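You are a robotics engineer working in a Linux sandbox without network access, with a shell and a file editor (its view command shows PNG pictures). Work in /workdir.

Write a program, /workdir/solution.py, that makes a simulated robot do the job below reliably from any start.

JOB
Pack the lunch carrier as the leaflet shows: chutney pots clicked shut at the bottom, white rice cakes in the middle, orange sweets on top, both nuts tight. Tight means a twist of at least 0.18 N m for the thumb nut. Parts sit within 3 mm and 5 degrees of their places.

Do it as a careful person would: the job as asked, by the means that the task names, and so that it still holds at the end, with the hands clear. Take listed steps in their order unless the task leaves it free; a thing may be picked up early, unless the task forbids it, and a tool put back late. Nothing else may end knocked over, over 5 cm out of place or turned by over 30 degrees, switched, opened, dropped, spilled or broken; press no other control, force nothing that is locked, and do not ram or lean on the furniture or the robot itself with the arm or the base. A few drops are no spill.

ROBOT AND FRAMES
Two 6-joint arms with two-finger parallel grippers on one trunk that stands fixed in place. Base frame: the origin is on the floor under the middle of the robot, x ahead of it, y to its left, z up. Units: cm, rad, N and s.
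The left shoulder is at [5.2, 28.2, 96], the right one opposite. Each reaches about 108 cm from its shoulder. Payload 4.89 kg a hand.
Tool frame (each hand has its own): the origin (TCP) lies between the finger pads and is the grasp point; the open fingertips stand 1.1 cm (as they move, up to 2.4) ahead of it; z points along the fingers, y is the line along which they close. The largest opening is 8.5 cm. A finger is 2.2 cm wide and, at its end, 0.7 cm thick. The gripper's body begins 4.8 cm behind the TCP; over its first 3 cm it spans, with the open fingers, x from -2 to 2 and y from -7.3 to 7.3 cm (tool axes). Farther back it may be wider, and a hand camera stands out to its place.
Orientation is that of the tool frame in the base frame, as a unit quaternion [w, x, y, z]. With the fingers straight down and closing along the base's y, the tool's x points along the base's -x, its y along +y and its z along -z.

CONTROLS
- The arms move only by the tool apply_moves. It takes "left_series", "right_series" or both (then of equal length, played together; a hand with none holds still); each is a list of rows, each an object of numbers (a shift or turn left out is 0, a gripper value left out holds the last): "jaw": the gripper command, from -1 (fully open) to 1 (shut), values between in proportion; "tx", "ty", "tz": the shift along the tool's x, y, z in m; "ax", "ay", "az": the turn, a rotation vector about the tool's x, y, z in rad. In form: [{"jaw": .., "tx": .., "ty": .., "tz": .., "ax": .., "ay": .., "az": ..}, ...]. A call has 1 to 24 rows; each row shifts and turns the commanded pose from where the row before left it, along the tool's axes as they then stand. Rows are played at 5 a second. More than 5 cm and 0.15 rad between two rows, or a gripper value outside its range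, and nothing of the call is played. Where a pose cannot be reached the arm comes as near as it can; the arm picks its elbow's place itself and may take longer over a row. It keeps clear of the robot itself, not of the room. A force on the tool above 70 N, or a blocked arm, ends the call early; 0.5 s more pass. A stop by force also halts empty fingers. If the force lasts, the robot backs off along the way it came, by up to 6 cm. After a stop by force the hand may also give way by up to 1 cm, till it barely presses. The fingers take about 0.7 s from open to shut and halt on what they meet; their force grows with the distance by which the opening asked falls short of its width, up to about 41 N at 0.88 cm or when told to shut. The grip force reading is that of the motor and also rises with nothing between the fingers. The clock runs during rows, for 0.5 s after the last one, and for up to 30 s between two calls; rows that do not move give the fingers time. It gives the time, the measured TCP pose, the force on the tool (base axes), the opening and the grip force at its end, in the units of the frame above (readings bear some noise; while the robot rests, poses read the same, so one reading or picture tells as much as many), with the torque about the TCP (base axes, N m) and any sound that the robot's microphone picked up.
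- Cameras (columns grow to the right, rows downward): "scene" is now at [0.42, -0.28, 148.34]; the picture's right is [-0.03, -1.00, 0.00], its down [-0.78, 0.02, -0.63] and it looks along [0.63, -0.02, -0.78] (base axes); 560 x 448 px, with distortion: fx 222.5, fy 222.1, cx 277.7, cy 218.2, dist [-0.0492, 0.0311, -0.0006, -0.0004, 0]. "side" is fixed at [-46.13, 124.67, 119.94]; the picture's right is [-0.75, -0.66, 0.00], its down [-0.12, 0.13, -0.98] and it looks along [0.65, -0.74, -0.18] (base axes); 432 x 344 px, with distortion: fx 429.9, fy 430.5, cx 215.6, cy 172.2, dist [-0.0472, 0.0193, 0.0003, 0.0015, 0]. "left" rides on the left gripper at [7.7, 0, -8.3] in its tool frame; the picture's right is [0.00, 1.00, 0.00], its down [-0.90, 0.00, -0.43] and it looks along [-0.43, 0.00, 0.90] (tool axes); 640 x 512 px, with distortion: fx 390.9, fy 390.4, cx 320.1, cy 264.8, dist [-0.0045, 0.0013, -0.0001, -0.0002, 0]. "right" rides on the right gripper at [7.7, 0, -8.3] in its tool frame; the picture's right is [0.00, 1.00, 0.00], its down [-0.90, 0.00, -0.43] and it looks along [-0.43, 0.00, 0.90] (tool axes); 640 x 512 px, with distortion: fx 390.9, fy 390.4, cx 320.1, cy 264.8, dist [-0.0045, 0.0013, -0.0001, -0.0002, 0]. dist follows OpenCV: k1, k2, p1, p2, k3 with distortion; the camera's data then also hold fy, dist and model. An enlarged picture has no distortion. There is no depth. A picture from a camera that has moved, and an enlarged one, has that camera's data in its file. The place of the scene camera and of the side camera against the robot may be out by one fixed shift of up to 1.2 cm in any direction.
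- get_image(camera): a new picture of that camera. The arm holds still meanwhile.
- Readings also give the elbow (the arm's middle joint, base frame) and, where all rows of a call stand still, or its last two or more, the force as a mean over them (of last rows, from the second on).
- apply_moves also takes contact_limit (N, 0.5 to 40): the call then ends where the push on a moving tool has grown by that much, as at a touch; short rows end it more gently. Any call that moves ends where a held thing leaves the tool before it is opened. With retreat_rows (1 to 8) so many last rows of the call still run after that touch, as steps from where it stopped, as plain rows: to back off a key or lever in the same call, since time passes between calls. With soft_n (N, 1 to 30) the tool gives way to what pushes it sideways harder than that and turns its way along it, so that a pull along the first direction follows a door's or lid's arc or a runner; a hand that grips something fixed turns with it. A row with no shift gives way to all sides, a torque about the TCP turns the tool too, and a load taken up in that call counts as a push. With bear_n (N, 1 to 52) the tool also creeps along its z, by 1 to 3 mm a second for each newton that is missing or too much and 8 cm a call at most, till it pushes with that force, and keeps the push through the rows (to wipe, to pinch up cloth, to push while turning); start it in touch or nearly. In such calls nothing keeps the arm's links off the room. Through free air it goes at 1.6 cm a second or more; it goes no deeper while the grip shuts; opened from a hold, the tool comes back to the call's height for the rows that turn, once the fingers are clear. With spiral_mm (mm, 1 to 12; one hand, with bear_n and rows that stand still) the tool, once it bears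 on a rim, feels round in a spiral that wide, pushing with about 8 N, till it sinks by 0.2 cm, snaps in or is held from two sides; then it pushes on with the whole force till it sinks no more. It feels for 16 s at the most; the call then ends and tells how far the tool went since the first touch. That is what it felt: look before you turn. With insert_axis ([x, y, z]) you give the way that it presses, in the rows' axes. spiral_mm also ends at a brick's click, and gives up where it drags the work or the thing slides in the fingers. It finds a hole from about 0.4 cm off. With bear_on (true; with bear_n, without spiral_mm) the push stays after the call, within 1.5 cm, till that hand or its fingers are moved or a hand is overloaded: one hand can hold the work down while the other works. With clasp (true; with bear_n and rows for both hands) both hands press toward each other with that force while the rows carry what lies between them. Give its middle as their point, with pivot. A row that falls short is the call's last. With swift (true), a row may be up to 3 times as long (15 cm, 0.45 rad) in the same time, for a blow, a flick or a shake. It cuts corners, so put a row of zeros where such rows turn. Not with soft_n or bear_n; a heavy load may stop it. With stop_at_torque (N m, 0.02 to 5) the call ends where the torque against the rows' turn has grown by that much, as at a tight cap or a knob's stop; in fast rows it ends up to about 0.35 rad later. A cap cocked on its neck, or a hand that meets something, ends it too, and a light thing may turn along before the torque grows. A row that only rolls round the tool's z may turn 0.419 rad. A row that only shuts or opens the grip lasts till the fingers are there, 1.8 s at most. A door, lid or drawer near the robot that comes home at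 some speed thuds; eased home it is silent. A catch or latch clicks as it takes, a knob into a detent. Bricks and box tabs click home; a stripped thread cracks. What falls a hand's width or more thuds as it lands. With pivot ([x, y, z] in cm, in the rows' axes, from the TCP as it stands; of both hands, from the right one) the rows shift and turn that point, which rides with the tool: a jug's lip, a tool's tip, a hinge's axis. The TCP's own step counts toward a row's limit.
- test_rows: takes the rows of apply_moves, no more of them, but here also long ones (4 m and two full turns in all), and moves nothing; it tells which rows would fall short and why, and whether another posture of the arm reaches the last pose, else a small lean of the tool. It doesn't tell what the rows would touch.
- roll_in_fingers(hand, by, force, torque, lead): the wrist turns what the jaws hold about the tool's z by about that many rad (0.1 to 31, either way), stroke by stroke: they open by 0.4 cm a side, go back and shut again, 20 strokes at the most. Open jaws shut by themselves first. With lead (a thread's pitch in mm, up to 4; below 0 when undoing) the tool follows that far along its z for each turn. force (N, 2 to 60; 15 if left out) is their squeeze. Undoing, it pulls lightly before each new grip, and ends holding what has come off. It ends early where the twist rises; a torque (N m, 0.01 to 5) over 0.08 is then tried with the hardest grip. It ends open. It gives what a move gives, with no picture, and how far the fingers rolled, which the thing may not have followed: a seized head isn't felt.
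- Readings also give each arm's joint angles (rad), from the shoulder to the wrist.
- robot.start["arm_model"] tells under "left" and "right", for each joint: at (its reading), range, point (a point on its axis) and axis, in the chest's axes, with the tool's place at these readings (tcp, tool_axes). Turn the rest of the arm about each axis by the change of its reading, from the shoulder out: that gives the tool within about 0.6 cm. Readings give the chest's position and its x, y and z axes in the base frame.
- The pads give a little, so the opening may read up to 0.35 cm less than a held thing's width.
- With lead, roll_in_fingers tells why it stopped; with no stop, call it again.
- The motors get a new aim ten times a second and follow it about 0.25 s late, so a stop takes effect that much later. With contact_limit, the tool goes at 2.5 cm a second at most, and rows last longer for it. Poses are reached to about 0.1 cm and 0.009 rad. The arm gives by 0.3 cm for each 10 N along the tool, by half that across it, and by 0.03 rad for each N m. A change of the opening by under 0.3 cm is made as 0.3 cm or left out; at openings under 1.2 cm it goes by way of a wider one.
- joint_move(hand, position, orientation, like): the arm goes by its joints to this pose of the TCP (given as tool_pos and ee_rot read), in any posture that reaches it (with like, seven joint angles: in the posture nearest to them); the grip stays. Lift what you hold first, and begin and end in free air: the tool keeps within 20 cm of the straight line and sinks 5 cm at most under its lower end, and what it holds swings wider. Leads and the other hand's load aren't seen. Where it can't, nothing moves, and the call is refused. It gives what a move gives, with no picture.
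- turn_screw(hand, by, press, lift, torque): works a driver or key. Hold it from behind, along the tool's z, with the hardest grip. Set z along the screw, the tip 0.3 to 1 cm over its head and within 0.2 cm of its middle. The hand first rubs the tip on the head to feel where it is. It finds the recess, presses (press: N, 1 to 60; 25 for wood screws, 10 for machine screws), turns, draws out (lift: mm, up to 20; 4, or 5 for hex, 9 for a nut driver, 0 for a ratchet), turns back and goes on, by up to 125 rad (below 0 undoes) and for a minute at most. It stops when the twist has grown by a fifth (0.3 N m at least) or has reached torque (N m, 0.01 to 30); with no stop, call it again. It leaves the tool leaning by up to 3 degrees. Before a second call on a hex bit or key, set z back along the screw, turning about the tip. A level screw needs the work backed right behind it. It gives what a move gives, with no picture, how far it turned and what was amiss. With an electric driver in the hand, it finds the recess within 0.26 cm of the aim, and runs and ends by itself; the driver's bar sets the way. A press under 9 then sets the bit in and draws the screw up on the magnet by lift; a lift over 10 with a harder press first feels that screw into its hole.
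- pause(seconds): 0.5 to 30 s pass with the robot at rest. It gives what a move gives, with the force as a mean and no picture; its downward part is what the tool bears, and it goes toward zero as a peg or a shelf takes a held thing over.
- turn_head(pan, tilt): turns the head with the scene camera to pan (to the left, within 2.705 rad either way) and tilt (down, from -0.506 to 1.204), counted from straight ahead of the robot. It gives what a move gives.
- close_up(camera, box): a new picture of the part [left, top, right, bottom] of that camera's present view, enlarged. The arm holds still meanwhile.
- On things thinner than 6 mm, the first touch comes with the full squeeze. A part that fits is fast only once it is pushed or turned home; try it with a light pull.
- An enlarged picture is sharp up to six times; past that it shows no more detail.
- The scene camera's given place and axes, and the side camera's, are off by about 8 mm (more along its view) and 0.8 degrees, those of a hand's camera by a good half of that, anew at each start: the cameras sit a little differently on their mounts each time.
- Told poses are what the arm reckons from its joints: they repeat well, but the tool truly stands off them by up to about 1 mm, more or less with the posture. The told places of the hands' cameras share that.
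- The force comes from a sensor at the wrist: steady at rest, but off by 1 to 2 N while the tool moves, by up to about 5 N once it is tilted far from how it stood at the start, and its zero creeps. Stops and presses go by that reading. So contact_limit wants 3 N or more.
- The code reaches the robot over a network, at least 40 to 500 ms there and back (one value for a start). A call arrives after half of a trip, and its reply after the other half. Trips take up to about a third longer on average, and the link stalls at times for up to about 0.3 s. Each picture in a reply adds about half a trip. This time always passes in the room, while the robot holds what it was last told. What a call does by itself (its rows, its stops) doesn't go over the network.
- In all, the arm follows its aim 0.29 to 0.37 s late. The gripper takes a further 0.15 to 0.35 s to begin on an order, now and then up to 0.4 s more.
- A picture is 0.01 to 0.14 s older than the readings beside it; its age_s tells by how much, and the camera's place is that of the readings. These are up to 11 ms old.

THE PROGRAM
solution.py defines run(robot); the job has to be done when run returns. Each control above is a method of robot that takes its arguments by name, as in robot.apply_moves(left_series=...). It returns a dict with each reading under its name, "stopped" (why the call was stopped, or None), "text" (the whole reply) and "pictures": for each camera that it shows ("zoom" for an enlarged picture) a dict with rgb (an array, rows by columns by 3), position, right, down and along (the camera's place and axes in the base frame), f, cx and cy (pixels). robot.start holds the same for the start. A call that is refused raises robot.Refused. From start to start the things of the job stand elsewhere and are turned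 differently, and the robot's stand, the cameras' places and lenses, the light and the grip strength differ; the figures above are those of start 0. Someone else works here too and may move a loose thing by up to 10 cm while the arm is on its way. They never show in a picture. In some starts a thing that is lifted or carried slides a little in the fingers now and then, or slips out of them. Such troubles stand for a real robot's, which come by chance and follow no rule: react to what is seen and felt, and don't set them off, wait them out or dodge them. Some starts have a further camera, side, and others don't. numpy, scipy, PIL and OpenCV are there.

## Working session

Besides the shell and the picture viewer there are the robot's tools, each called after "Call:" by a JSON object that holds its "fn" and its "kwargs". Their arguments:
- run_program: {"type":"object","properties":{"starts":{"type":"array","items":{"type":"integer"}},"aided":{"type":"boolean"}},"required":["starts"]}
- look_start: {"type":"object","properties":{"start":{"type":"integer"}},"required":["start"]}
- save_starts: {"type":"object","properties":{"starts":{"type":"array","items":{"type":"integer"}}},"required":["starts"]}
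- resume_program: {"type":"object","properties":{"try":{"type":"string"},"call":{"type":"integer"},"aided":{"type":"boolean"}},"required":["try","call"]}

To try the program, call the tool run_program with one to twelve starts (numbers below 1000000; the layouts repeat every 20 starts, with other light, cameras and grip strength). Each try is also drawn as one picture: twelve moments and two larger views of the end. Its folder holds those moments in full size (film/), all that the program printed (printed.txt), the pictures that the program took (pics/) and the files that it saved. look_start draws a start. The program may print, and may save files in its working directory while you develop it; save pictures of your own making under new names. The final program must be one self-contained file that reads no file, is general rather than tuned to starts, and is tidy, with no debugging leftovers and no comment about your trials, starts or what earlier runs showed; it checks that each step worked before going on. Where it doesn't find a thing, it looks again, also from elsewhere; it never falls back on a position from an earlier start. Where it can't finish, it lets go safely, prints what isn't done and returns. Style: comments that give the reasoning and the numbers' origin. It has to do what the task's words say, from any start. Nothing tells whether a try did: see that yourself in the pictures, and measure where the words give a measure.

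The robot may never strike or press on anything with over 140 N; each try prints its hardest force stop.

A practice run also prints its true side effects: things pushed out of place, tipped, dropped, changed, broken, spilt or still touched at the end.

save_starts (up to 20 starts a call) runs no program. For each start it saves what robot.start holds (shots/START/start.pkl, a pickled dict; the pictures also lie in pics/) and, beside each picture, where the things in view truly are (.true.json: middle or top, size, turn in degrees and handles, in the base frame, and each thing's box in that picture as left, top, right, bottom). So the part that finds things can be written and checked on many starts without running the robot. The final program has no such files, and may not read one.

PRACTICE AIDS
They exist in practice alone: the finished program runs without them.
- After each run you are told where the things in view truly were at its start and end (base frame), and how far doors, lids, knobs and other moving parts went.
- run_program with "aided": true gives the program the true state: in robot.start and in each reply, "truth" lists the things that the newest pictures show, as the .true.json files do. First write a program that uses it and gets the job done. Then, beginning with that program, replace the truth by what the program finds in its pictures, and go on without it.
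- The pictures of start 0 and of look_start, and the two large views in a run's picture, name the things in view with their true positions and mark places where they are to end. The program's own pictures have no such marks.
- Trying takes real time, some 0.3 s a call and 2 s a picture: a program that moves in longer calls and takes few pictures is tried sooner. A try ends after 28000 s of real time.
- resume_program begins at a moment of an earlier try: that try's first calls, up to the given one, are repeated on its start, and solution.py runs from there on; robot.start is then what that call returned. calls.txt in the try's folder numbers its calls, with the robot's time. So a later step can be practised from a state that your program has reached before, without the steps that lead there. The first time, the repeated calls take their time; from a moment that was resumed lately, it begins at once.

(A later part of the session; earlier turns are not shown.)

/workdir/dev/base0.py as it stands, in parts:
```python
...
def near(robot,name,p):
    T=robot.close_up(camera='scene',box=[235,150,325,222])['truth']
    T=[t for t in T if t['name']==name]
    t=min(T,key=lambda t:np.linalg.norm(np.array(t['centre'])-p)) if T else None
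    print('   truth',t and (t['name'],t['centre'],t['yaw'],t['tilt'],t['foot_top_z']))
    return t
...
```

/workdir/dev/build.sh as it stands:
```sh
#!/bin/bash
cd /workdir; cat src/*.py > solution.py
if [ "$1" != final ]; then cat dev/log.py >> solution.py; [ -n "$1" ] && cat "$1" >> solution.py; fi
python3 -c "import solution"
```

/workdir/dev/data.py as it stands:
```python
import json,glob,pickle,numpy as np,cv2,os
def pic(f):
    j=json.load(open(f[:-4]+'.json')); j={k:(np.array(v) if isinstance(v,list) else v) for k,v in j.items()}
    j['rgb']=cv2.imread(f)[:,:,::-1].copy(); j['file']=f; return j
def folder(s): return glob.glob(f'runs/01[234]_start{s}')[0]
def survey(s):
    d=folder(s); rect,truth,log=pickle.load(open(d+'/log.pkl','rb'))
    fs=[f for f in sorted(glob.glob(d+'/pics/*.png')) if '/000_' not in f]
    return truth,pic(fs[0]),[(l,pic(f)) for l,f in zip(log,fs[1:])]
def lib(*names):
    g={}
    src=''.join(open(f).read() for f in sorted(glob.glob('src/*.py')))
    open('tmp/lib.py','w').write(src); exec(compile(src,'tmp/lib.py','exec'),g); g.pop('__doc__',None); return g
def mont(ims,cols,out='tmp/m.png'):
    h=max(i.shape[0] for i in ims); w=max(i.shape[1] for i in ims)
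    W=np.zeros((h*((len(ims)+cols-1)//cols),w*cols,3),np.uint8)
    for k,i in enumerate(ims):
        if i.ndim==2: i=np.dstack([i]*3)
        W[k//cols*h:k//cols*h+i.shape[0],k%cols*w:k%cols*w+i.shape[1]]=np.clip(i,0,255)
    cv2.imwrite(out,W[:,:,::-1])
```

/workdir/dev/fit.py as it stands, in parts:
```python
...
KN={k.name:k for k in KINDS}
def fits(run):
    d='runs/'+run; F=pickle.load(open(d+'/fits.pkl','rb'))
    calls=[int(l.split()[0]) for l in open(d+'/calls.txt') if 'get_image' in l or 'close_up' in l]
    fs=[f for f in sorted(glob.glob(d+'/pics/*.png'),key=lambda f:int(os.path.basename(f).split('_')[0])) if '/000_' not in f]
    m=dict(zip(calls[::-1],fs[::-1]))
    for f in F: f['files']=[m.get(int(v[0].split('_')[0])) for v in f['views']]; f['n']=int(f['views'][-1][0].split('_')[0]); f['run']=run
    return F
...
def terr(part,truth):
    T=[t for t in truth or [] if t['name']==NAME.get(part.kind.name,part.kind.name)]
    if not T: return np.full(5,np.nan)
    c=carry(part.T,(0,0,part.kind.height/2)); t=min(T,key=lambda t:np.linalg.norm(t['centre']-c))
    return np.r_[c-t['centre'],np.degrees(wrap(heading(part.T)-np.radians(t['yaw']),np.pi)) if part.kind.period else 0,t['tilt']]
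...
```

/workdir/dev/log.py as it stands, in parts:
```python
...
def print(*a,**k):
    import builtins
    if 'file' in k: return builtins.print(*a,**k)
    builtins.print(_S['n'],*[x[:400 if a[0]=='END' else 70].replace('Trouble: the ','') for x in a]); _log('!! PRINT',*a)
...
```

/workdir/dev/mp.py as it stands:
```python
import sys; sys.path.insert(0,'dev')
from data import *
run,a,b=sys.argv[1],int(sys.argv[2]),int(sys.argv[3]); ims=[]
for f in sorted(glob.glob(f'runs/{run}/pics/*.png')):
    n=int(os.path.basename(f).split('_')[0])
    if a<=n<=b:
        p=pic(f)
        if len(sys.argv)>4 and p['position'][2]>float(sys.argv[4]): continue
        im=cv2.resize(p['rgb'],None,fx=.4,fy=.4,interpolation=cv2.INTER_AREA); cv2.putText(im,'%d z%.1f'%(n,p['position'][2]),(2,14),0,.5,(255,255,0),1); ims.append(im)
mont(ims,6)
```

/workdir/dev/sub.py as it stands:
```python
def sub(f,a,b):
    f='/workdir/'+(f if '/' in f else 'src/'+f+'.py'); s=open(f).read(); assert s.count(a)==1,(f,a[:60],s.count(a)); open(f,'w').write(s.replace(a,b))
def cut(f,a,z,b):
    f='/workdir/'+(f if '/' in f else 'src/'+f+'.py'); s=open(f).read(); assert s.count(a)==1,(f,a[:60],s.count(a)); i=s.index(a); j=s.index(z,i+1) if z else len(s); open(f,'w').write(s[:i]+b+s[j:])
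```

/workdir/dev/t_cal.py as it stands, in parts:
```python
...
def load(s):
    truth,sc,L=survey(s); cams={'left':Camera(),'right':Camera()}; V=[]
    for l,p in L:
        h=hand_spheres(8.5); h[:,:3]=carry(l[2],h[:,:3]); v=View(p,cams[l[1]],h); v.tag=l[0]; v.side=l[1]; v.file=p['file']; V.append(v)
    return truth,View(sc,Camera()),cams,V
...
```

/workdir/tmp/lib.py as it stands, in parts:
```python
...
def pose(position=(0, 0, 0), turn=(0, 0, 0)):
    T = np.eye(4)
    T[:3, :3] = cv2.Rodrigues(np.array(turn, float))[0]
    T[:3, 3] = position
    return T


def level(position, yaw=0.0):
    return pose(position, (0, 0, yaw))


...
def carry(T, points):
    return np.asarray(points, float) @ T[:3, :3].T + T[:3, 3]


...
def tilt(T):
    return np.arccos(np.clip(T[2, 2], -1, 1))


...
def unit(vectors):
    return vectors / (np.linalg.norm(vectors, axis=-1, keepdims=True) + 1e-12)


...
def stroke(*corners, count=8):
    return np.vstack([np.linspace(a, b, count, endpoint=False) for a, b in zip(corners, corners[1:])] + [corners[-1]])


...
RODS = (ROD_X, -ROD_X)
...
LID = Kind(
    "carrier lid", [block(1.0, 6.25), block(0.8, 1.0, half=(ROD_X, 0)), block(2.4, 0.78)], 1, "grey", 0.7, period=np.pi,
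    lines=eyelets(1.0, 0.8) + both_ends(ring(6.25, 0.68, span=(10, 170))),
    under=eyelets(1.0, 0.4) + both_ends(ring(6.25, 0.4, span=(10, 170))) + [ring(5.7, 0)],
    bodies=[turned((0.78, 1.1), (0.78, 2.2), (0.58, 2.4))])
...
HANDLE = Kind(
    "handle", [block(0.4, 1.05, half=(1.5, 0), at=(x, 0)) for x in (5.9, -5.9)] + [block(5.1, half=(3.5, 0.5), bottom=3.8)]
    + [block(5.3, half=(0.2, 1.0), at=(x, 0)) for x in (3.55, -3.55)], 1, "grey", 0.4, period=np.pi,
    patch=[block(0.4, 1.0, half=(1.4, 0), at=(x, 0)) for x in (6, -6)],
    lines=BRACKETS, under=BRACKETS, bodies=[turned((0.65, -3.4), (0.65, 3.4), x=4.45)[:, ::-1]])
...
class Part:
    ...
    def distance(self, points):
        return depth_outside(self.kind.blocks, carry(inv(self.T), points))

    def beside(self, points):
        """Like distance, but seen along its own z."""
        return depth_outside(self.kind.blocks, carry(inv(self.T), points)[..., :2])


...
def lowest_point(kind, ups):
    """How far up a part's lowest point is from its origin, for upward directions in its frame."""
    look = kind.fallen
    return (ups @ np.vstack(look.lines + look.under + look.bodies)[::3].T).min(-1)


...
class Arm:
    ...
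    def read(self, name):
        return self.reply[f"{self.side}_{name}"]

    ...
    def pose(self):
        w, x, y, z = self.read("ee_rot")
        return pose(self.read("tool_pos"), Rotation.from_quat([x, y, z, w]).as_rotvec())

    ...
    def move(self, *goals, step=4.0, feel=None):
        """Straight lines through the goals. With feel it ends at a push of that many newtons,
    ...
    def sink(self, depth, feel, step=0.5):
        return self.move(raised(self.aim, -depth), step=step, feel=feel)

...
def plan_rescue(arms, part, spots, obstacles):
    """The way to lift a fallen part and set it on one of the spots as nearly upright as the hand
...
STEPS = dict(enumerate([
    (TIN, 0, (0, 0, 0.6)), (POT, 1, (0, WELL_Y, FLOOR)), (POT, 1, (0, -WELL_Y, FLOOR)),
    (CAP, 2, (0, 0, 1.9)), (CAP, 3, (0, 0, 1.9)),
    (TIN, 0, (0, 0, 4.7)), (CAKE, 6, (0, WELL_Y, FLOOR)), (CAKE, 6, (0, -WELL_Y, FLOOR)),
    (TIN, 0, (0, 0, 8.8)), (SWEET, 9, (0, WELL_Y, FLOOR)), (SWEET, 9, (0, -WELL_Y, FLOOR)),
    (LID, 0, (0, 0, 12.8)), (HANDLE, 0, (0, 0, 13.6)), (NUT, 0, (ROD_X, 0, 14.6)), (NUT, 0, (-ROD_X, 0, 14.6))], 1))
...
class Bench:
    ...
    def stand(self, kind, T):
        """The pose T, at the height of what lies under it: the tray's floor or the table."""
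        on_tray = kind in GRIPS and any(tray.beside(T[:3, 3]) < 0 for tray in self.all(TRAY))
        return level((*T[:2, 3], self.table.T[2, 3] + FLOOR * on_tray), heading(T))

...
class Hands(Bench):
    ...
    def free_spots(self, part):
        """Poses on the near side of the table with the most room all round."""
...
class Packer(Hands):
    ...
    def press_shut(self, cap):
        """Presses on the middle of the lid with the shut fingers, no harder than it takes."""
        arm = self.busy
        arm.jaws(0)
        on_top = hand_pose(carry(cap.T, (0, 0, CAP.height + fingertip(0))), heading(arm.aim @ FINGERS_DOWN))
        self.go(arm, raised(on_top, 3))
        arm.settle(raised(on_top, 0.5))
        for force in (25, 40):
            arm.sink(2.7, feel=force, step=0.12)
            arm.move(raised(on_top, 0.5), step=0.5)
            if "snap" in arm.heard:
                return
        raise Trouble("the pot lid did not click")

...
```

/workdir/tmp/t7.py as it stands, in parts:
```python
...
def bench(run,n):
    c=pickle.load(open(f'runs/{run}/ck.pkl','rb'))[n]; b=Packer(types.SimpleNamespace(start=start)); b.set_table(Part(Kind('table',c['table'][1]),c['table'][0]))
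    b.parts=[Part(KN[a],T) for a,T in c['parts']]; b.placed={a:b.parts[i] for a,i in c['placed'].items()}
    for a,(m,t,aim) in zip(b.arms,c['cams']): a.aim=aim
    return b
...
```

```bash
cd /workdir && cat > tmp/w3.py <<'E'
import sys,collections; sys.path.insert(0,'dev')
from fit import *
R=collections.defaultdict(list); Q=collections.defaultdict(list)
for run in sorted(glob.glob('runs/050*')+glob.glob('runs/040*')):
    F=fits(run[5:]); last=None
    for f in F:
        if len(f['views'])>1 or f['q']<.6 or (f['by']=='check_hold' and f['freedom'][2]) or f['kind'] not in('chutney pot','pot lid') or not f['views'][0][4]: continue
        e=terr(Part(KN[f['kind']],f['T']),f['views'][0][4])
        if np.linalg.norm(e[:3])<.5: R[f['kind'],f['by'],f['views'][0][0][4]].append(e[:3])
    seen=set(); seq=[]
    for f in F:
        if f['by']=='confirm' and f['n'] not in seen and f['views'][0][4]:
            seen.add(f['n']); T=f['views'][0][4]; by=lambda n:[np.array(t['centre']) for t in T if t['name']==n]
            if not by('carrier frame'): continue
            fr=by('carrier frame')[0]; near=lambda n:[p[:2]-fr[:2] for p in by(n) if np.linalg.norm((p-fr)[:2])<4]
            tins=[p[:2]-fr[:2] for p in by('lunch tin') if np.linalg.norm((p-fr)[:2])<1 and p[2]<77.5]
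            if len(near('chutney pot'))==2 and tins:
                shut=sum(p[2]<77.6 for p in by('pot lid') if np.linalg.norm((p-fr)[:2])<4)
                if len(near('lunch tin'))<3: Q[len(near('lunch tin')),len(near('pot lid')),shut].append([*np.mean(near('chutney pot'),0),*tins[0]])
for k,v in sorted(R.items()): v=np.array(v); print(*k,len(v),v.mean(0),v.std(0)[:2])
for k,v in sorted(Q.items()): v=np.array(v); print('tins,caps,shut',*k,len(v),v.mean(0),v.std(0))
E
OMP_NUM_THREADS=1 python3 tmp/w3.py; grep -A14 "PUT 4" runs/064_start107/log.txt | cut -c1-150
```

```text
chutney pot check_hold l 6 [ 0.03  0.   -0.  ] [0.04 0.04]
chutney pot check_hold r 149 [ 0.03 -0.01  0.02] [0.08 0.06]
chutney pot confirm l 7 [0.   0.02 0.07] [0.03 0.03]
chutney pot confirm r 125 [-0.   -0.01  0.06] [0.06 0.06]
chutney pot put l 4 [-0.01 -0.03  0.08] [0.04 0.05]
chutney pot put r 53 [ 0.01 -0.01  0.06] [0.05 0.06]
chutney pot reach l 2 [0.04 0.01 0.04] [0.03 0.03]
chutney pot reach r 51 [ 0.03 -0.02  0.06] [0.07 0.06]
pot lid check_hold l 15 [-0.02 -0.02  0.02] [0.04 0.06]
pot lid check_hold r 186 [-0.02 -0.03  0.02] [0.08 0.06]
pot lid confirm l 11 [0.01 0.05 0.07] [0.03 0.04]
pot lid confirm r 168 [0.01 0.01 0.07] [0.08 0.07]
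pot lid inspect l 1 [0.   0.04 0.1 ] [0. 0.]
pot lid inspect r 22 [ 0.01 -0.02  0.1 ] [0.08 0.06]
pot lid reach l 5 [0.   0.   0.04] [0.05 0.05]
pot lid reach r 62 [ 0.   -0.01  0.02] [0.08 0.06]
tins,caps,shut 1 0 0 24 [0.01 0.03 0.   0.01] [0.05 0.05 0.06 0.07]
tins,caps,shut 1 1 1 55 [0.02 0.04 0.01 0.01] [0.05 0.05 0.07 0.07]
tins,caps,shut 1 2 2 62 [0.08 0.07 0.03 0.02] [0.07 0.06 0.07 0.07]
tins,caps,shut 2 2 2 77 [0.09 0.09 0.03 0.04] [0.05 0.05 0.07 0.08]
 122  245.2 PUT 4
 122  245.2   plan pot lid [ 82.96 -14.28] cost 2.49 right lean -0 yaw 20 -> 45 [73.18 -1.59 76.91] 0.2s
 122  245.2   plan pot lid [89.09 -7.92] cost 2.85 right lean -0 yaw 50 -> 45 [73.18 -1.59 76.91] 0.1s
 123  247.7      apply r  [71.75, -3.05, 99.64] F [-0.5, -0.4, -0.1] Mz -0.02 w 5.85 g 0.0  
 125  252.2   fit reach pot lid q 1.00 c 1.00 moved [-0.06 -0.04  0.  ] [0. 0. 0.] 
 129  259.4      apply r {'contact_limit': 5} [82.93, -14.27, 76.51] F [-0.3, 0.5, 0.3] Mz 0.0 w 5.85 g 0.1  
 130  261.0      apply r  [82.94, -14.27, 76.53] F [-0.4, 0.5, 0.3] Mz 0.01 w 4.59 g 20.9  
 131  261.0   fit check_hold pot lid q 0.97 c 1.00 moved [-0.02  0.06  0.  ] [0. 0. 0.] 
 131  261.0   fit check_hold pot lid q 0.97 c 1.00 moved [-0.04  0.05  0.03] [0. 0. 0.] 
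 134  268.2   fit check_hold pot lid q 0.92 c 1.00 moved [ 0.01 -0.04  0.  ] [-0. -0.  0.] 
 134  268.2   fit check_hold pot lid q 0.92 c 1.00 moved [-0.03 -0.04  0.06] [-0. -0.  0.] 
 135  268.2   fit follow_carrier tin q 0.94 moved [ 0.06  0.04 -0.07] [ 0.  0. -0.] 
 135  268.2   fit put chutney pot q 0.93 c 0.24 moved [-0.   -0.03  0.  ] [0. 0. 0.] 
 139  275.0      apply r {'contact_limit': 4} [73.26, -1.53, 80.99] F [-0.5, 0.1, 0.0] Mz 0.0 w 4.59 g 20.5  
 140  275.0   fit check_hold pot lid q 0.91 c 1.00 moved [-0.01 -0.01 -0.  ] [ 0. -0. -0.] 
```

```bash
cd /workdir && cp -r src dev/src_065 && cat > tmp/e.py <<'E'
import sys; sys.path.insert(0,'dev')
from sub import *
sub('g_pack','''no harder than it takes."""''','''no harder than it takes. Under load
        the tool yields away from the shoulder and would drag the pot along, so the push slants against that."""''')
sub('g_pack','''            arm.sink(2.7, feel=force, step=0.12)
''','''            arm.move(pose(2.7 * push) @ arm.aim, feel=force, step=0.12)
''')
sub('g_pack','''        for force in (25, 40):
''','''        push = np.r_[SLANT * unit((arm.base - cap.middle)[:2]), -1]
        for force in (25, 40):
''')
E
python3 tmp/e.py; cat > tmp/r.py <<'E'
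_run2=run
def run(robot):
    global SLANT
    import builtins
    SLANT=(.1,.2)[int(robot.start['pictures']['scene']['rgb'].sum())%2]; builtins.print('slant',SLANT)
    u=Packer.undone; Packer.undone=lambda s:[] if {4,5}<=s.fastened and {4,5}<=set(s.placed) else u(s); Packer.stand_back=lambda s:0
    _run2(robot)
E
dev/build.sh tmp/r.py
```

```text
(no output)
```

Call:
{"fn": "run_program", "kwargs": {"starts": [117,118,120,121,123,125,126,112], "aided": true}}

```text
start 117: the program ran to its end; ended at 465 s after 226 calls; force stops 0; side effects: none; picture: runs/066_start117/film.png
truly, at the start (base frame, cm): carrier frame middle [77.1, -3.3, 81.5], turned -49.0 degrees; lunch tin middle [67.1, -15.8, 76.2], turned -54.0 degrees; lunch tin middle [53.0, -0.2, 76.2], turned -47.0 degrees; lunch tin middle [62.3, 11.7, 76.2], turned 139.0 degrees; carrier lid middle [102.6, -20.1, 75.2], turned -34.0 degrees; carrier handle middle [86.7, 4.3, 76.6], turned -40.0 degrees; chutney pot middle [78.7, -27.8, 75.7], turned -110.0 degrees; rice cake middle [83.1, -34.3, 75.6], turned 134.0 degrees; sweet ball middle [88.6, -39.9, 76.0], turned 134.0 degrees; chutney pot middle [83.2, -23.1, 75.7], turned 134.0 degrees; rice cake middle [88.8, -28.7, 75.6], turned 134.0 degrees; sweet ball middle [95.1, -36.6, 76.0], turned 115.0 degrees; pot lid middle [88.1, -11.9, 74.6], turned 142.0 degrees; thumb nut middle [71.0, 25.7, 74.9], turned 175.0 degrees; pot lid middle [95.5, -6.2, 74.6], turned 138.0 degrees; thumb nut middle [83.1, 26.1, 74.9], turned 79.0 degrees
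truly, at the end (base frame, cm): carrier frame middle [77.1, -3.3, 81.5], turned -49.0 degrees; lunch tin middle [77.1, -3.3, 76.8], turned -49.0 degrees; lunch tin middle [53.0, -0.2, 76.2], turned -47.0 degrees; lunch tin middle [62.3, 11.7, 76.2], turned 139.0 degrees; carrier lid middle [102.6, -20.1, 75.2], turned -34.0 degrees; carrier handle middle [86.7, 4.3, 76.6], turned -40.0 degrees; chutney pot middle [79.3, -1.2, 76.3], turned -152.0 degrees; rice cake middle [83.1, -34.3, 75.6], turned 134.0 degrees; sweet ball middle [88.6, -39.9, 76.0], turned 134.0 degrees; chutney pot middle [74.8, -5.2, 76.3], turned -175.0 degrees; rice cake middle [88.8, -28.7, 75.6], turned 134.0 degrees; sweet ball middle [95.1, -36.6, 76.0], turned 115.0 degrees; pot lid middle [79.3, -1.2, 77.4], turned 172.0 degrees; thumb nut middle [71.0, 25.7, 74.9], turned 175.0 degrees; pot lid middle [74.8, -5.2, 77.4], turned 149.0 degrees; thumb nut middle [83.1, 26.1, 74.9], turned 79.0 degrees
slant 0.2
44 tin is not where it was.
226 The carrier is packed.

start 118: the program ran to its end; ended at 449 s after 252 calls; force stops 0; side effects: none; picture: runs/066_start118/film.png
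truly, at the start (base frame, cm): carrier frame middle [72.3, -3.8, 81.5], turned -37.0 degrees; lunch tin middle [59.8, -15.4, 76.2], turned -50.0 degrees; lunch tin middle [41.9, -0.5, 76.2], turned -15.0 degrees; lunch tin middle [57.9, 9.1, 76.2], turned -45.0 degrees; carrier lid middle [95.6, -19.4, 75.2], turned -46.0 degrees; carrier handle middle [79.8, 3.4, 76.6], turned -45.0 degrees; chutney pot middle [71.0, -27.5, 75.7], turned 132.0 degrees; rice cake middle [76.4, -33.3, 75.6], turned 132.0 degrees; sweet ball middle [80.4, -40.4, 76.0], turned -32.0 degrees; chutney pot middle [76.9, -22.1, 75.7], turned 132.0 degrees; rice cake middle [82.3, -27.9, 75.6], turned 132.0 degrees; sweet ball middle [88.7, -35.7, 76.0], turned 119.0 degrees; pot lid middle [83.6, -13.4, 74.6], turned 131.0 degrees; thumb nut middle [70.1, 24.0, 74.9], turned -51.0 degrees; pot lid middle [88.8, -8.4, 74.6], turned 131.0 degrees; thumb nut middle [68.5, 16.8, 74.9], turned 159.0 degrees
truly, at the end (base frame, cm): carrier frame middle [72.3, -3.8, 81.5], turned -37.0 degrees; lunch tin middle [72.4, -3.8, 76.8], turned -37.0 degrees; lunch tin middle [41.9, -0.5, 76.2], turned -15.0 degrees; lunch tin middle [57.9, 9.1, 76.2], turned -45.0 degrees; carrier lid middle [95.6, -19.4, 75.2], turned -46.0 degrees; carrier handle middle [79.8, 3.4, 76.6], turned -45.0 degrees; chutney pot middle [74.3, -1.3, 76.3], turned -164.0 degrees; rice cake middle [76.4, -33.3, 75.6], turned 132.0 degrees; sweet ball middle [80.4, -40.4, 76.0], turned -32.0 degrees; chutney pot middle [70.6, -6.1, 76.3], turned -162.0 degrees; rice cake middle [82.3, -27.9, 75.6], turned 132.0 degrees; sweet ball middle [88.7, -35.7, 76.0], turned 119.0 degrees; pot lid middle [74.3, -1.3, 77.4],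 turned 175.0 degrees; thumb nut middle [70.1, 24.0, 74.9], turned -51.0 degrees; pot lid middle [70.6, -6.1, 77.4], turned 114.0 degrees; thumb nut middle [68.5, 16.8, 74.9], turned 159.0 degrees
slant 0.2
252 The carrier is packed.

start 120: the program ran to its end; ended at 395 s after 221 calls; force stops 0; side effects: none; picture: runs/066_start120/film.png
truly, at the start (base frame, cm): carrier frame middle [72.5, -3.2, 81.5], turned -44.0 degrees; lunch tin middle [58.4, -14.7, 76.2], turned 44.0 degrees; lunch tin middle [45.0, -0.1, 76.2], turned -42.0 degrees; lunch tin middle [58.4, 11.1, 76.2], turned -41.0 degrees; carrier lid middle [96.8, -18.9, 75.2], turned -46.0 degrees; carrier handle middle [78.7, 4.2, 76.6], turned -43.0 degrees; chutney pot middle [75.0, -27.2, 75.7], turned -43.0 degrees; rice cake middle [77.8, -32.8, 75.6], turned 138.0 degrees; sweet ball middle [79.2, -43.6, 75.6], turned 32.0 degrees; chutney pot middle [77.4, -21.5, 75.7], turned 138.0 degrees; rice cake middle [83.2, -26.8, 75.6], turned 138.0 degrees; sweet ball middle [90.2, -32.8, 76.0], turned -122.0 degrees; pot lid middle [83.3, -13.0, 74.6], turned 128.0 degrees; thumb nut middle [66.0, 26.7, 74.9], turned -93.0 degrees; pot lid middle [88.9, -7.6, 74.6], turned 161.0 degrees; thumb nut middle [65.8, 18.8, 74.9], turned 71.0 degrees
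truly, at the end (base frame, cm): carrier frame middle [72.5, -3.2, 81.5], turned -44.0 degrees; lunch tin middle [72.6, -3.2, 76.8], turned -45.0 degrees; lunch tin middle [45.0, -0.1, 76.2], turned -42.0 degrees; lunch tin middle [58.4, 11.1, 76.2], turned -41.0 degrees; carrier lid middle [96.8, -18.9, 75.2], turned -46.0 degrees; carrier handle middle [78.7, 4.2, 76.6], turned -43.0 degrees; chutney pot middle [74.8, -1.1, 76.3], turned 80.0 degrees; rice cake middle [77.8, -32.8, 75.6], turned 138.0 degrees; sweet ball middle [79.2, -43.6, 75.6], turned 32.0 degrees; chutney pot middle [70.5, -5.3, 76.3], turned -167.0 degrees; rice cake middle [83.2, -26.8, 75.6], turned 138.0 degrees; sweet ball middle [90.2, -32.8, 76.0], turned -122.0 degrees; pot lid middle [74.8, -1.1, 77.4], turned 163.0 degrees; thumb nut middle [66.0, 26.7, 74.9], turned -93.0 degrees; pot lid middle [70.5, -5.3, 77.4], turned 126.0 degrees; thumb nut middle [65.8, 18.8, 74.9], turned 71.0 degrees
slant 0.1
221 The carrier is packed.

start 121: the program ran to its end; ended at 2073 s after 631 calls; force stops 0; side effects: none; picture: runs/066_start121/film.png
truly, at the start (base frame, cm): carrier frame middle [71.9, -3.5, 81.5], turned -41.0 degrees; lunch tin middle [60.6, -15.0, 76.2], turned -41.0 degrees; lunch tin middle [44.8, 0.5, 76.2], turned -52.0 degrees; lunch tin middle [58.7, 11.0, 76.2], turned -52.0 degrees; carrier lid middle [95.3, -20.3, 75.2], turned -39.0 degrees; carrier handle middle [79.2, 3.6, 76.6], turned -52.0 degrees; chutney pot middle [71.4, -25.2, 75.7], turned 106.0 degrees; rice cake middle [75.9, -33.6, 75.6], turned 130.0 degrees; sweet ball middle [84.0, -37.0, 76.0], turned -160.0 degrees; chutney pot middle [79.0, -21.3, 75.7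], turned -166.0 degrees; rice cake middle [82.0, -28.5, 75.6], turned 130.0 degrees; sweet ball middle [93.6, -37.7, 75.6], turned 79.0 degrees; pot lid middle [82.1, -13.1, 74.6], turned 151.0 degrees; thumb nut middle [67.7, 20.3, 74.9], turned -21.0 degrees; pot lid middle [89.3, -7.4, 74.6], turned 137.0 degrees; thumb nut middle [70.3, 14.1, 74.9], turned 79.0 degrees
truly, at the end (base frame, cm): carrier frame middle [71.9, -3.5, 81.5], turned -41.0 degrees; lunch tin middle [73.0, -3.4, 80.8], turned -41.0 degrees; lunch tin middle [44.8, 0.5, 76.2], turned -52.0 degrees; lunch tin middle [58.7, 11.0, 76.2], turned -52.0 degrees; carrier lid middle [95.3, -20.3, 75.2], turned -39.0 degrees; carrier handle middle [79.2, 3.6, 76.6], turned -52.0 degrees; chutney pot middle [71.4, -25.2, 75.7], turned 106.0 degrees; rice cake middle [75.9, -33.6, 75.6], turned 130.0 degrees; sweet ball middle [84.0, -37.0, 76.0], turned -160.0 degrees; chutney pot middle [79.0, -21.3, 75.7], turned -166.0 degrees; rice cake middle [82.0, -28.5, 75.6], turned 130.0 degrees; sweet ball middle [93.6, -37.7, 75.6], turned 79.0 degrees; pot lid middle [82.1, -13.1, 74.6], turned 151.0 degrees; thumb nut middle [67.7, 20.3, 74.9], turned -21.0 degrees; pot lid middle [89.3, -7.4, 74.6], turned 137.0 degrees; thumb nut middle [70.3, 14.1, 74.9], turned 79.0 degrees
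slant 0.2
54 tin has slipped out.
85 Trouble: no way to take hold of the tin.
115 Trouble: no way to take hold of the tin.
145 Trouble: no way to take hold of the tin.
176 Trouble: no way to take hold of the tin.
206 Trouble: no way to take hold of the tin.
236 Trouble: no way to take hold of the tin.
267 Trouble: no way to take hold of the tin.
297 Trouble: no way to take hold of the tin.
327 Trouble: no way to take hold of the tin.
358 Trouble: no way to take hold of the tin.
388 Trouble: no way to take hold of the tin.
418 Trouble: no way to take hold of the tin.
449 Trouble: no way to take hold of the tin.
479 Trouble: no way to take hold of the tin.
509 Trouble: no way to take hold of the tin.
540 Trouble: no way to take hold of the tin.
570 Trouble: no way to take hold of the tin.
600 Trouble: no way to take hold of the tin.
631 Trouble: no way to take hold of the tin.
631 Not done: placing a tin (step 1), placing a chutney pot (step 2), plac

start 123: the program ran to its end; ended at 502 s after 237 calls; force stops 0; side effects: none; picture: runs/066_start123/film.png
truly, at the start (base frame, cm): carrier frame middle [66.8, -4.6, 81.5], turned -46.0 degrees; lunch tin middle [53.9, -14.4, 76.2], turned -56.0 degrees; lunch tin middle [38.8, -0.3, 76.2], turned -49.0 degrees; lunch tin middle [49.4, 10.9, 76.2], turned -47.0 degrees; carrier lid middle [90.4, -20.1, 75.2], turned -53.0 degrees; carrier handle middle [71.6, 7.0, 76.6], turned -46.0 degrees; chutney pot middle [64.3, -29.0, 75.7], turned 138.0 degrees; rice cake middle [70.2, -34.3, 75.6], turned 138.0 degrees; sweet ball middle [75.2, -38.6, 76.0], turned -55.0 degrees; chutney pot middle [68.8, -21.2, 75.7], turned 89.0 degrees; rice cake middle [75.5, -28.4, 75.6], turned 138.0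 degrees; sweet ball middle [83.8, -33.0, 76.0], turned 82.0 degrees; pot lid middle [77.6, -13.3, 74.6], turned 129.0 degrees; thumb nut middle [65.9, 25.3, 74.9], turned 146.0 degrees; pot lid middle [83.4, -6.6, 74.6], turned 138.0 degrees; thumb nut middle [54.8, 21.7, 74.9], turned 12.0 degrees
truly, at the end (base frame, cm): carrier frame middle [66.7, -4.6, 81.5], turned -45.0 degrees; lunch tin middle [66.8, -4.6, 76.8], turned -45.0 degrees; lunch tin middle [38.8, -0.3, 76.2], turned -49.0 degrees; lunch tin middle [49.4, 10.9, 76.2], turned -47.0 degrees; carrier lid middle [90.4, -20.1, 75.2], turned -53.0 degrees; carrier handle middle [71.6, 7.0, 76.6], turned -46.0 degrees; chutney pot middle [68.9, -2.5, 76.3], turned -167.0 degrees; rice cake middle [70.2, -34.3, 75.6], turned 138.0 degrees; sweet ball middle [75.2, -38.6, 76.0], turned -55.0 degrees; chutney pot middle [64.6, -6.6, 76.3], turned 84.0 degrees; rice cake middle [75.5, -28.4, 75.6], turned 138.0 degrees; sweet ball middle [83.8, -33.0, 76.0], turned 82.0 degrees; pot lid middle [64.6, -6.6, 77.4], turned 164.0 degrees; thumb nut middle [65.9, 25.3, 74.9], turned 146.0 degrees; pot lid middle [68.9, -2.5, 77.4], turned 144.0 degrees; thumb nut middle [54.8, 21.7, 74.9], turned 12.0 degrees
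slant 0.2
60 tin has slipped out.
237 The carrier is packed.

start 125: the program ran to its end; ended at 458 s after 250 calls; force stops 0; side effects: none; picture: runs/066_start125/film.png
truly, at the start (base frame, cm): carrier frame middle [68.5, 1.7, 81.5], turned -42.0 degrees; lunch tin middle [57.6, -12.9, 76.2], turned -43.0 degrees; lunch tin middle [38.8, 4.9, 76.2], turned 12.0 degrees; lunch tin middle [54.2, 16.8, 76.2], turned 140.0 degrees; carrier lid middle [92.6, -16.3, 75.2], turned -45.0 degrees; carrier handle middle [76.2, 6.9, 76.6], turned -45.0 degrees; chutney pot middle [66.5, -28.5, 75.7], turned -169.0 degrees; rice cake middle [72.9, -31.6, 75.6], turned 132.0 degrees; sweet ball middle [78.2, -37.4, 76.0], turned 132.0 degrees; chutney pot middle [75.1, -18.8, 75.7], turned 80.0 degrees; rice cake middle [78.8, -26.2, 75.6], turned 132.0 degrees; sweet ball middle [85.3, -31.2, 76.0], turned 29.0 degrees; pot lid middle [79.2, -9.8, 74.6], turned 151.0 degrees; thumb nut middle [67.2, 30.8, 74.9], turned -21.0 degrees; pot lid middle [84.0, -4.2, 74.6], turned 122.0 degrees; thumb nut middle [63.0, 26.8, 74.9], turned 117.0 degrees
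truly, at the end (base frame, cm): carrier frame middle [68.5, 1.7, 81.5], turned -42.0 degrees; lunch tin middle [68.6, 1.6, 76.8], turned -42.0 degrees; lunch tin middle [38.8, 4.9, 76.2], turned 12.0 degrees; lunch tin middle [54.2, 16.8, 76.2], turned 140.0 degrees; carrier lid middle [92.6, -16.3, 75.2], turned -45.0 degrees; carrier handle middle [63.5, 36.4, 76.6], turned 45.0 degrees; chutney pot middle [70.6, 3.9, 76.3], turned -71.0 degrees; rice cake middle [72.9, -31.6, 75.6], turned 132.0 degrees; sweet ball middle [78.2, -37.4, 76.0], turned 132.0 degrees; chutney pot middle [66.5, -0.6, 76.3], turned 87.0 degrees; rice cake middle [78.8, -26.2, 75.6], turned 132.0 degrees; sweet ball middle [85.3, -31.2, 76.0], turned 29.0 degrees; pot lid middle [66.5, -0.6, 77.4], turned -162.0 degrees; thumb nut middle [67.2, 30.8, 74.9], turned -21.0 degrees; pot lid middle [70.6, 3.9, 77.4], turned 109.0 degrees; thumb nut middle [63.0, 26.8, 74.9], turned 117.0 degrees
slant 0.1
250 The carrier is packed.

start 126: the program ran to its end; ended at 444 s after 228 calls; force stops 0; side effects: none; picture: runs/066_start126/film.png
truly, at the start (base frame, cm): carrier frame middle [63.8, -4.0, 81.5], turned -50.0 degrees; lunch tin middle [54.5, -17.8, 76.2], turned -50.0 degrees; lunch tin middle [36.8, -0.2, 76.2], turned -28.0 degrees; lunch tin middle [49.4, 10.4, 76.2], turned -46.0 degrees; carrier lid middle [89.6, -19.5, 75.2], turned -51.0 degrees; carrier handle middle [73.0, 4.1, 76.6], turned -43.0 degrees; chutney pot middle [67.0, -29.2, 75.7], turned 109.0 degrees; rice cake middle [72.0, -34.1, 75.6], turned 135.0 degrees; sweet ball middle [76.5, -39.3, 76.0], turned -2.0 degrees; chutney pot middle [72.2, -22.8, 75.7], turned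 135.0 degrees; rice cake middle [77.7, -28.4, 75.6], turned 135.0 degrees; sweet ball middle [83.3, -34.1, 76.0], turned 135.0 degrees; pot lid middle [75.4, -13.1, 74.6], turned 137.0 degrees; thumb nut middle [52.1, 21.7, 74.9], turned 177.0 degrees; pot lid middle [81.2, -7.0, 74.6], turned 36.0 degrees; thumb nut middle [58.9, 19.9, 74.9], turned -156.0 degrees
truly, at the end (base frame, cm): carrier frame middle [63.8, -4.0, 81.5], turned -50.0 degrees; lunch tin middle [63.7, -4.0, 76.8], turned -50.0 degrees; lunch tin middle [36.8, -0.2, 76.2], turned -28.0 degrees; lunch tin middle [49.4, 10.4, 76.2], turned -46.0 degrees; carrier lid middle [89.6, -19.5, 75.2], turned -51.0 degrees; carrier handle middle [73.0, 4.1, 76.6], turned -43.0 degrees; chutney pot middle [61.6, -5.8, 76.3], turned 149.0 degrees; rice cake middle [72.0, -34.1, 75.6], turned 135.0 degrees; sweet ball middle [76.5, -39.3, 76.0], turned -2.0 degrees; chutney pot middle [66.1, -1.9, 76.3], turned -175.0 degrees; rice cake middle [77.7, -28.4, 75.6], turned 135.0 degrees; sweet ball middle [83.3, -34.1, 76.0], turned 135.0 degrees; pot lid middle [61.6, -5.8, 77.4], turned 156.0 degrees; thumb nut middle [52.1, 21.7, 74.9], turned 177.0 degrees; pot lid middle [66.1, -1.9, 77.4], turned -4.0 degrees; thumb nut middle [58.9, 19.9, 74.9], turned -156.0 degrees
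slant 0.2
228 The carrier is packed.

start 112: the program ran to its end; ended at 478 s after 229 calls; force stops 0; side effects: none; picture: runs/066_start112/film.png
truly, at the start (base frame, cm): carrier frame middle [63.5, -3.3, 81.5], turned -55.0 degrees; lunch tin middle [52.9, -16.5, 76.2], turned -50.0 degrees; lunch tin middle [39.0, -3.0, 76.2], turned -46.0 degrees; lunch tin middle [51.8, 12.8, 76.2], turned 135.0 degrees; carrier lid middle [89.1, -19.8, 75.2], turned -45.0 degrees; carrier handle middle [72.6, 1.7, 76.6], turned -44.0 degrees; chutney pot middle [65.1, -26.7, 75.7], turned -81.0 degrees; rice cake middle [72.1, -33.6, 75.6], turned 135.0 degrees; sweet ball middle [77.6, -39.2, 76.0], turned 135.0 degrees; chutney pot middle [73.6, -20.0, 75.7], turned -73.0 degrees; rice cake middle [77.7, -28.0, 75.6], turned 135.0 degrees; sweet ball middle [86.4, -33.1, 76.0], turned -95.0 degrees; pot lid middle [76.0, -13.1, 74.6], turned 135.0 degrees; thumb nut middle [68.0, 27.4, 74.9], turned -173.0 degrees; pot lid middle [82.2, -8.7, 74.6], turned 124.0 degrees; thumb nut middle [57.6, 25.8, 74.9], turned 127.0 degrees
truly, at the end (base frame, cm): carrier frame middle [63.5, -3.3, 81.5], turned -55.0 degrees; lunch tin middle [63.5, -3.3, 76.8], turned -54.0 degrees; lunch tin middle [39.0, -3.0, 76.2], turned -46.0 degrees; lunch tin middle [51.8, 12.8, 76.2], turned 135.0 degrees; carrier lid middle [89.1, -19.8, 75.2], turned -45.0 degrees; carrier handle middle [72.6, 1.7, 76.6], turned -44.0 degrees; chutney pot middle [65.9, -1.5, 76.3], turned -6.0 degrees; rice cake middle [72.1, -33.6, 75.6], turned 135.0 degrees; sweet ball middle [77.6, -39.2, 76.0], turned 135.0 degrees; chutney pot middle [61.1, -4.9, 76.3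], turned 2.0 degrees; rice cake middle [77.7, -28.0, 75.6], turned 135.0 degrees; sweet ball middle [86.4, -33.1, 76.0], turned -95.0 degrees; pot lid middle [65.9, -1.5, 77.4], turned 131.0 degrees; thumb nut middle [68.0, 27.4, 74.9], turned -173.0 degrees; pot lid middle [61.1, -4.9, 77.4], turned 90.0 degrees; thumb nut middle [57.6, 25.8, 74.9], turned 127.0 degrees
slant 0.1
229 The carrier is packed.
```

```bash
cd /workdir; grep -B8 -m1 "TROUBLE in put" runs/066_start121/log.txt | cut -c1-170; grep "search tin\|rescue plan" runs/066_start121/log.txt | head -6 | cut -c1-190; python3 dev/mp.py 066_start121 76 85; python3 - <<'E'
import pickle,glob,numpy as np,re
np.set_printoptions(precision=2,suppress=True,linewidth=200)
for sl in('0.1','0.2'):
  R=[]
  for f in sorted(glob.glob('runs/066*/ck.pkl')):
    if 'slant '+sl not in open(f[:-6]+'printed.txt').read(): continue
    C=pickle.load(open(f,'rb')); L=open(f[:-6]+'log.txt').read().split('\n')
    P=lambda c,k:c['parts'][c['placed'][k]][1][:2,3]
    for k in (4,5):
        try:
            n1,b=next((n,c) for n,c in sorted(C.items()) if k in c['placed'])
            l=[x for x in L if x[:4].strip().isdigit() and n1<int(x[:4]) and "limit': 25" in x][0]; v=[np.array(eval(x)) for x in re.findall(r'\[[^\]]*\]',l)[:2]]
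            if 'apply r' in l: R.append([*(v[0][:2]-P(b,k)),*v[1][:2],'snap' in l])
        except Exception as e: pass
  R=np.array(R); print(sl,len(R),R.mean(0),R.std(0))
E
```

```text
  41   70.9   plan tin [ 60.58 -14.97] cost 0.18 left lean -0 yaw -41 -> -41 [71.89 -3.47 74.59] 0.0s
  42  102.7      apply l  [41.91, 40.51, 111.02] F [0.3, -0.2, 0.3] Mz 0.01 w 2.57 g 0.0  
  46  114.8   fit reach tin q 0.91 moved [-0.06  0.03 -0.03] [0. 0. 0.] err [ 0.   -0.03 -0.04] tilt 0 yaw -0.2
  50  121.0      apply l {'contact_limit': 5} [56.61, -19.57, 78.5] F [-0.1, -0.2, 0.5] Mz 0.03 w 2.51 g 0.1  
  51  122.4      apply l  [56.61, -19.57, 78.51] F [-0.4, 0.2, 0.4] Mz 0.05 w 0.43 g 27.6  
  52  122.4   fit check_hold tin q 0.87 moved [-0.06  0.08  0.  ] [ 0.   0.  -0.5] err [-0.01 -0.03 -0.01] tilt 0 yaw 0.3
  52  122.4   fit check_hold tin q 0.86 moved [-0.06  0.06 -0.04] [ 0.   0.  -0.5] err [ 0.01 -0.01 -0.06] tilt 0 yaw 0.3
  54  127.2      apply l  [67.97, -8.05, 96.15] F [0.2, 0.0, 0.5] Mz 0.01 w 0.0 g 21.7  the held thing left the tool; the commanded pose i
  54  127.2 !! TROUBLE in put the tin has slipped out
  77  187.2   search tin[74.5 -1.7 80.8]t89 near [71.9  -3.56 93.83] views 8 score 0.34 q 0.66 err [0.02 0.03 0.01] tilt 90 yaw -10.1 18s
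  85  221.8   search tin[74.5 -1.7 80.9]t89 near [73.02 -3.37 80.81] views 4 score 0.45 q 0.72 err [0.01 0.03 0.08] tilt 90 yaw -11.4 9s
  85  221.8   rescue plan tin[74.5 -1.7 80.9]t89 cost inf 0.9s
 107  292.8   search tin[74.4 -1.7 80.9]t89 near [71.9  -3.56 93.83] views 8 score 0.33 q 0.70 err [-0.    0.04  0.05] tilt 90 yaw -8.9 18s
 115  324.8   search tin[74.4 -1.7 80.8]t90 near [73.   -3.36 80.85] views 4 score 0.44 q 0.70 err [0.01 0.02 0.02] tilt 90 yaw -10.8 9s
 115  324.8   rescue plan tin[74.4 -1.7 80.8]t90 cost inf 0.8s
0.1 6 [-0.05  0.01  0.17  0.28  1.  ] [0.04 0.05 0.56 0.34 0.  ]
0.2 8 [-0.13 -0.09  0.12  0.04  1.  ] [0.04 0.02 0.41 0.28 0.  ]
```

View /workdir/tmp/m.png

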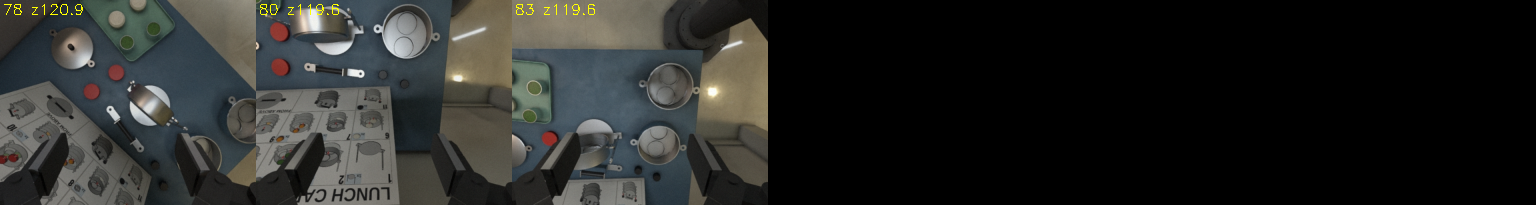

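```bash
cd /workdir && cat > tmp/e.py <<'E'
import sys; sys.path.insert(0,'dev')
from sub import *
sub('g_pack','SLANT * unit','0.15 * unit')
sub('g_pack','the tool yields away from the shoulder and would drag the pot along, so the push slants against that.','the tool drifts a millimetre away from the shoulder and drags the pot along, so the push slants against that.')
E
python3 tmp/e.py; dev/build.sh; cat > dev/t_resc.py <<'E'
import sys; sys.path.insert(0,'dev'); sys.path.insert(0,'tmp')
from t7 import *
import collections
rng=np.random.default_rng(1); R=collections.defaultdict(list)
for run in ['064_start%d'%(104+int(a)%12) for a in sys.argv[1:7]]:
    C=pickle.load(open(f'runs/{run}/ck.pkl','rb'))
    for step in map(int,os.environ.get('STEPS','1 3 5 6 8 11 12 13 14').split()):
        n=next(n for n,c in sorted(C.items()) if step-1 in c['placed'] and len(c['parts'])==18); b=bench(run,n); kind=STEPS[step][0]
        old=[p for p in b.loose if p.kind is kind][0]; b.parts.remove(old); F=b.placed[0].T
        for how,t in (('side',np.pi/2),('down',np.pi)):
            for where in ('table','carrier'):
                if kind is LID and how=='side': continue
                got=0
                for _ in range(4000):
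                    T=level((0,0,0),rng.uniform(0,7))@pose(turn=(t,0,0))@level((0,0,0),0 if kind is HANDLE else rng.uniform(-.8,.8))
                    m=carry(T,(0,0,kind.height/2))
                    if where=='table': u=rng.uniform(); xy=u*F[:2,3]+(1-u)*old.T[:2,3]+rng.normal(0,4,2); z=b.stand(kind,level((*xy,0)))[2,3]
                    else:
                        top=b.placed[min(b.tier,12)]; xy=F[:2,3]+rng.uniform(-4,4,2)*(.4 if kind.radius>4 else 1); z=top.T[2,3]+(.6 if not b.tier else 1 if top.kind is LID else 4.4 if kind.radius>4 else .4)
                    T=pose((*(xy-m[:2]),z-lowest_point(kind,T[2,:3])))@T; p=Part(kind,T,kind.fallen); L=kind.fallen; pts=carry(T,np.vstack(L.lines+L.under+L.bodies))
                    rods=carry(F,np.vstack([stroke((x,0,1),(x,0,15),count=60) for x in RODS]))
                    if min(o.distance(pts).min() for o in b.parts)<-.05 or p.distance(rods).min()<.3 or b.table.beside(p.middle)>-2: continue
                    b.parts.append(p); r=plan_rescue(b.arms,p,b.free_spots(p),b.obstacles); b.parts.pop()
                    R[step,kind.name,how,where].append('X' if np.isinf(r[0]) else '%d'%(np.degrees(tilt(r[4]))//10)); got+=1
                    if got==2: break
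for k,v in sorted(R.items()): print(*k,'%d/%d'%(v.count('X'),len(v)),*[x for x in v if x!='X'])
E
export OMP_NUM_THREADS=1 OPENBLAS_NUM_THREADS=1; (STEPS="1 3 5 6" python3 dev/t_resc.py 0 1 2 3 4 5 > tmp/a.txt 2>&1 & STEPS="8 11 12 13 14" python3 dev/t_resc.py 0 1 2 3 4 5 > tmp/b.txt 2>&1; wait); cat tmp/a.txt tmp/b.txt
```

```text
[[-2.96706, 2.96706], [-1.65806, 1.95477], [0.0, 0.0], [0.03491, 2.86234], [-1.15192, 4.76475], [-2.96706, 2.96706], [-3.05433, 3.05433]]
1 tin down carrier 0/12 5 9 5 6 6 8 5 5 9 10 5 8
1 tin down table 0/12 6 9 6 5 5 6 5 5 6 6 5 5
1 tin side carrier 12/12
1 tin side table 12/12
3 chutney pot down carrier 1/12 6 7 7 7 6 8 6 7 7 7 7
3 chutney pot down table 0/12 5 5 5 5 5 5 5 5 5 5 5 5
3 chutney pot side carrier 5/12 0 0 0 0 2 0 2
3 chutney pot side table 1/12 0 0 0 0 0 0 0 0 0 0 0
5 pot lid down carrier 12/12
5 pot lid down table 0/12 9 5 5 5 5 5 5 5 5 5 5 5
5 pot lid side carrier 12/12
5 pot lid side table 1/12 3 0 0 0 0 1 0 0 1 0 0
6 tin down carrier 2/12 5 5 5 5 5 5 5 5 5 5
6 tin down table 0/12 6 6 6 9 6 9 6 6 5 6 6 6
6 tin side carrier 12/12
6 tin side table 12/12
[[-2.96706, 2.96706], [-1.65806, 1.95477], [0.0, 0.0], [0.03491, 2.86234], [-1.15192, 4.76475], [-2.96706, 2.96706], [-3.05433, 3.05433]]
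8 rice cake down carrier 0/12 8 7 8 7 7 7 8 8 8 8 8 8
8 rice cake down table 0/12 5 5 5 5 5 5 5 5 5 5 5 5
8 rice cake side carrier 3/12 0 0 0 1 1 0 1 0 0
8 rice cake side table 0/12 0 0 0 0 0 0 0 0 0 0 0 0
11 sweet down carrier 1/12 8 9 8 8 6 8 8 6 7 7 8
11 sweet down table 0/12 5 5 5 5 5 5 5 5 5 5 5 5
11 sweet side carrier 6/12 0 0 0 3 0 0
11 sweet side table 0/12 1 0 0 0 0 0 0 1 0 0 0 0
12 carrier lid down carrier 0/12 5 9 5 6 5 5 5 5 5 5 5 5
12 carrier lid down table 0/12 6 6 8 6 10 5 9 7 8 8 5 7
13 handle down carrier 11/12 10
13 handle down table 3/12 8 8 8 8 8 8 8 8 8
13 handle side carrier 0/12 0 0 0 0 0 0 0 0 0 0 0 0
13 handle side table 0/12 0 1 0 0 0 0 0 0 0 0 0 0
14 thumb nut down carrier 1/12 10 8 8 9 8 10 8 8 8 9 9
14 thumb nut down table 0/12 8 9 9 8 9 9 8 9 8 9 9 9
14 thumb nut side carrier 1/12 2 3 0 0 4 2 0 0 0 4 0
14 thumb nut side table 0/12 0 0 0 0 0 0 1 0 4 0 0 2
```

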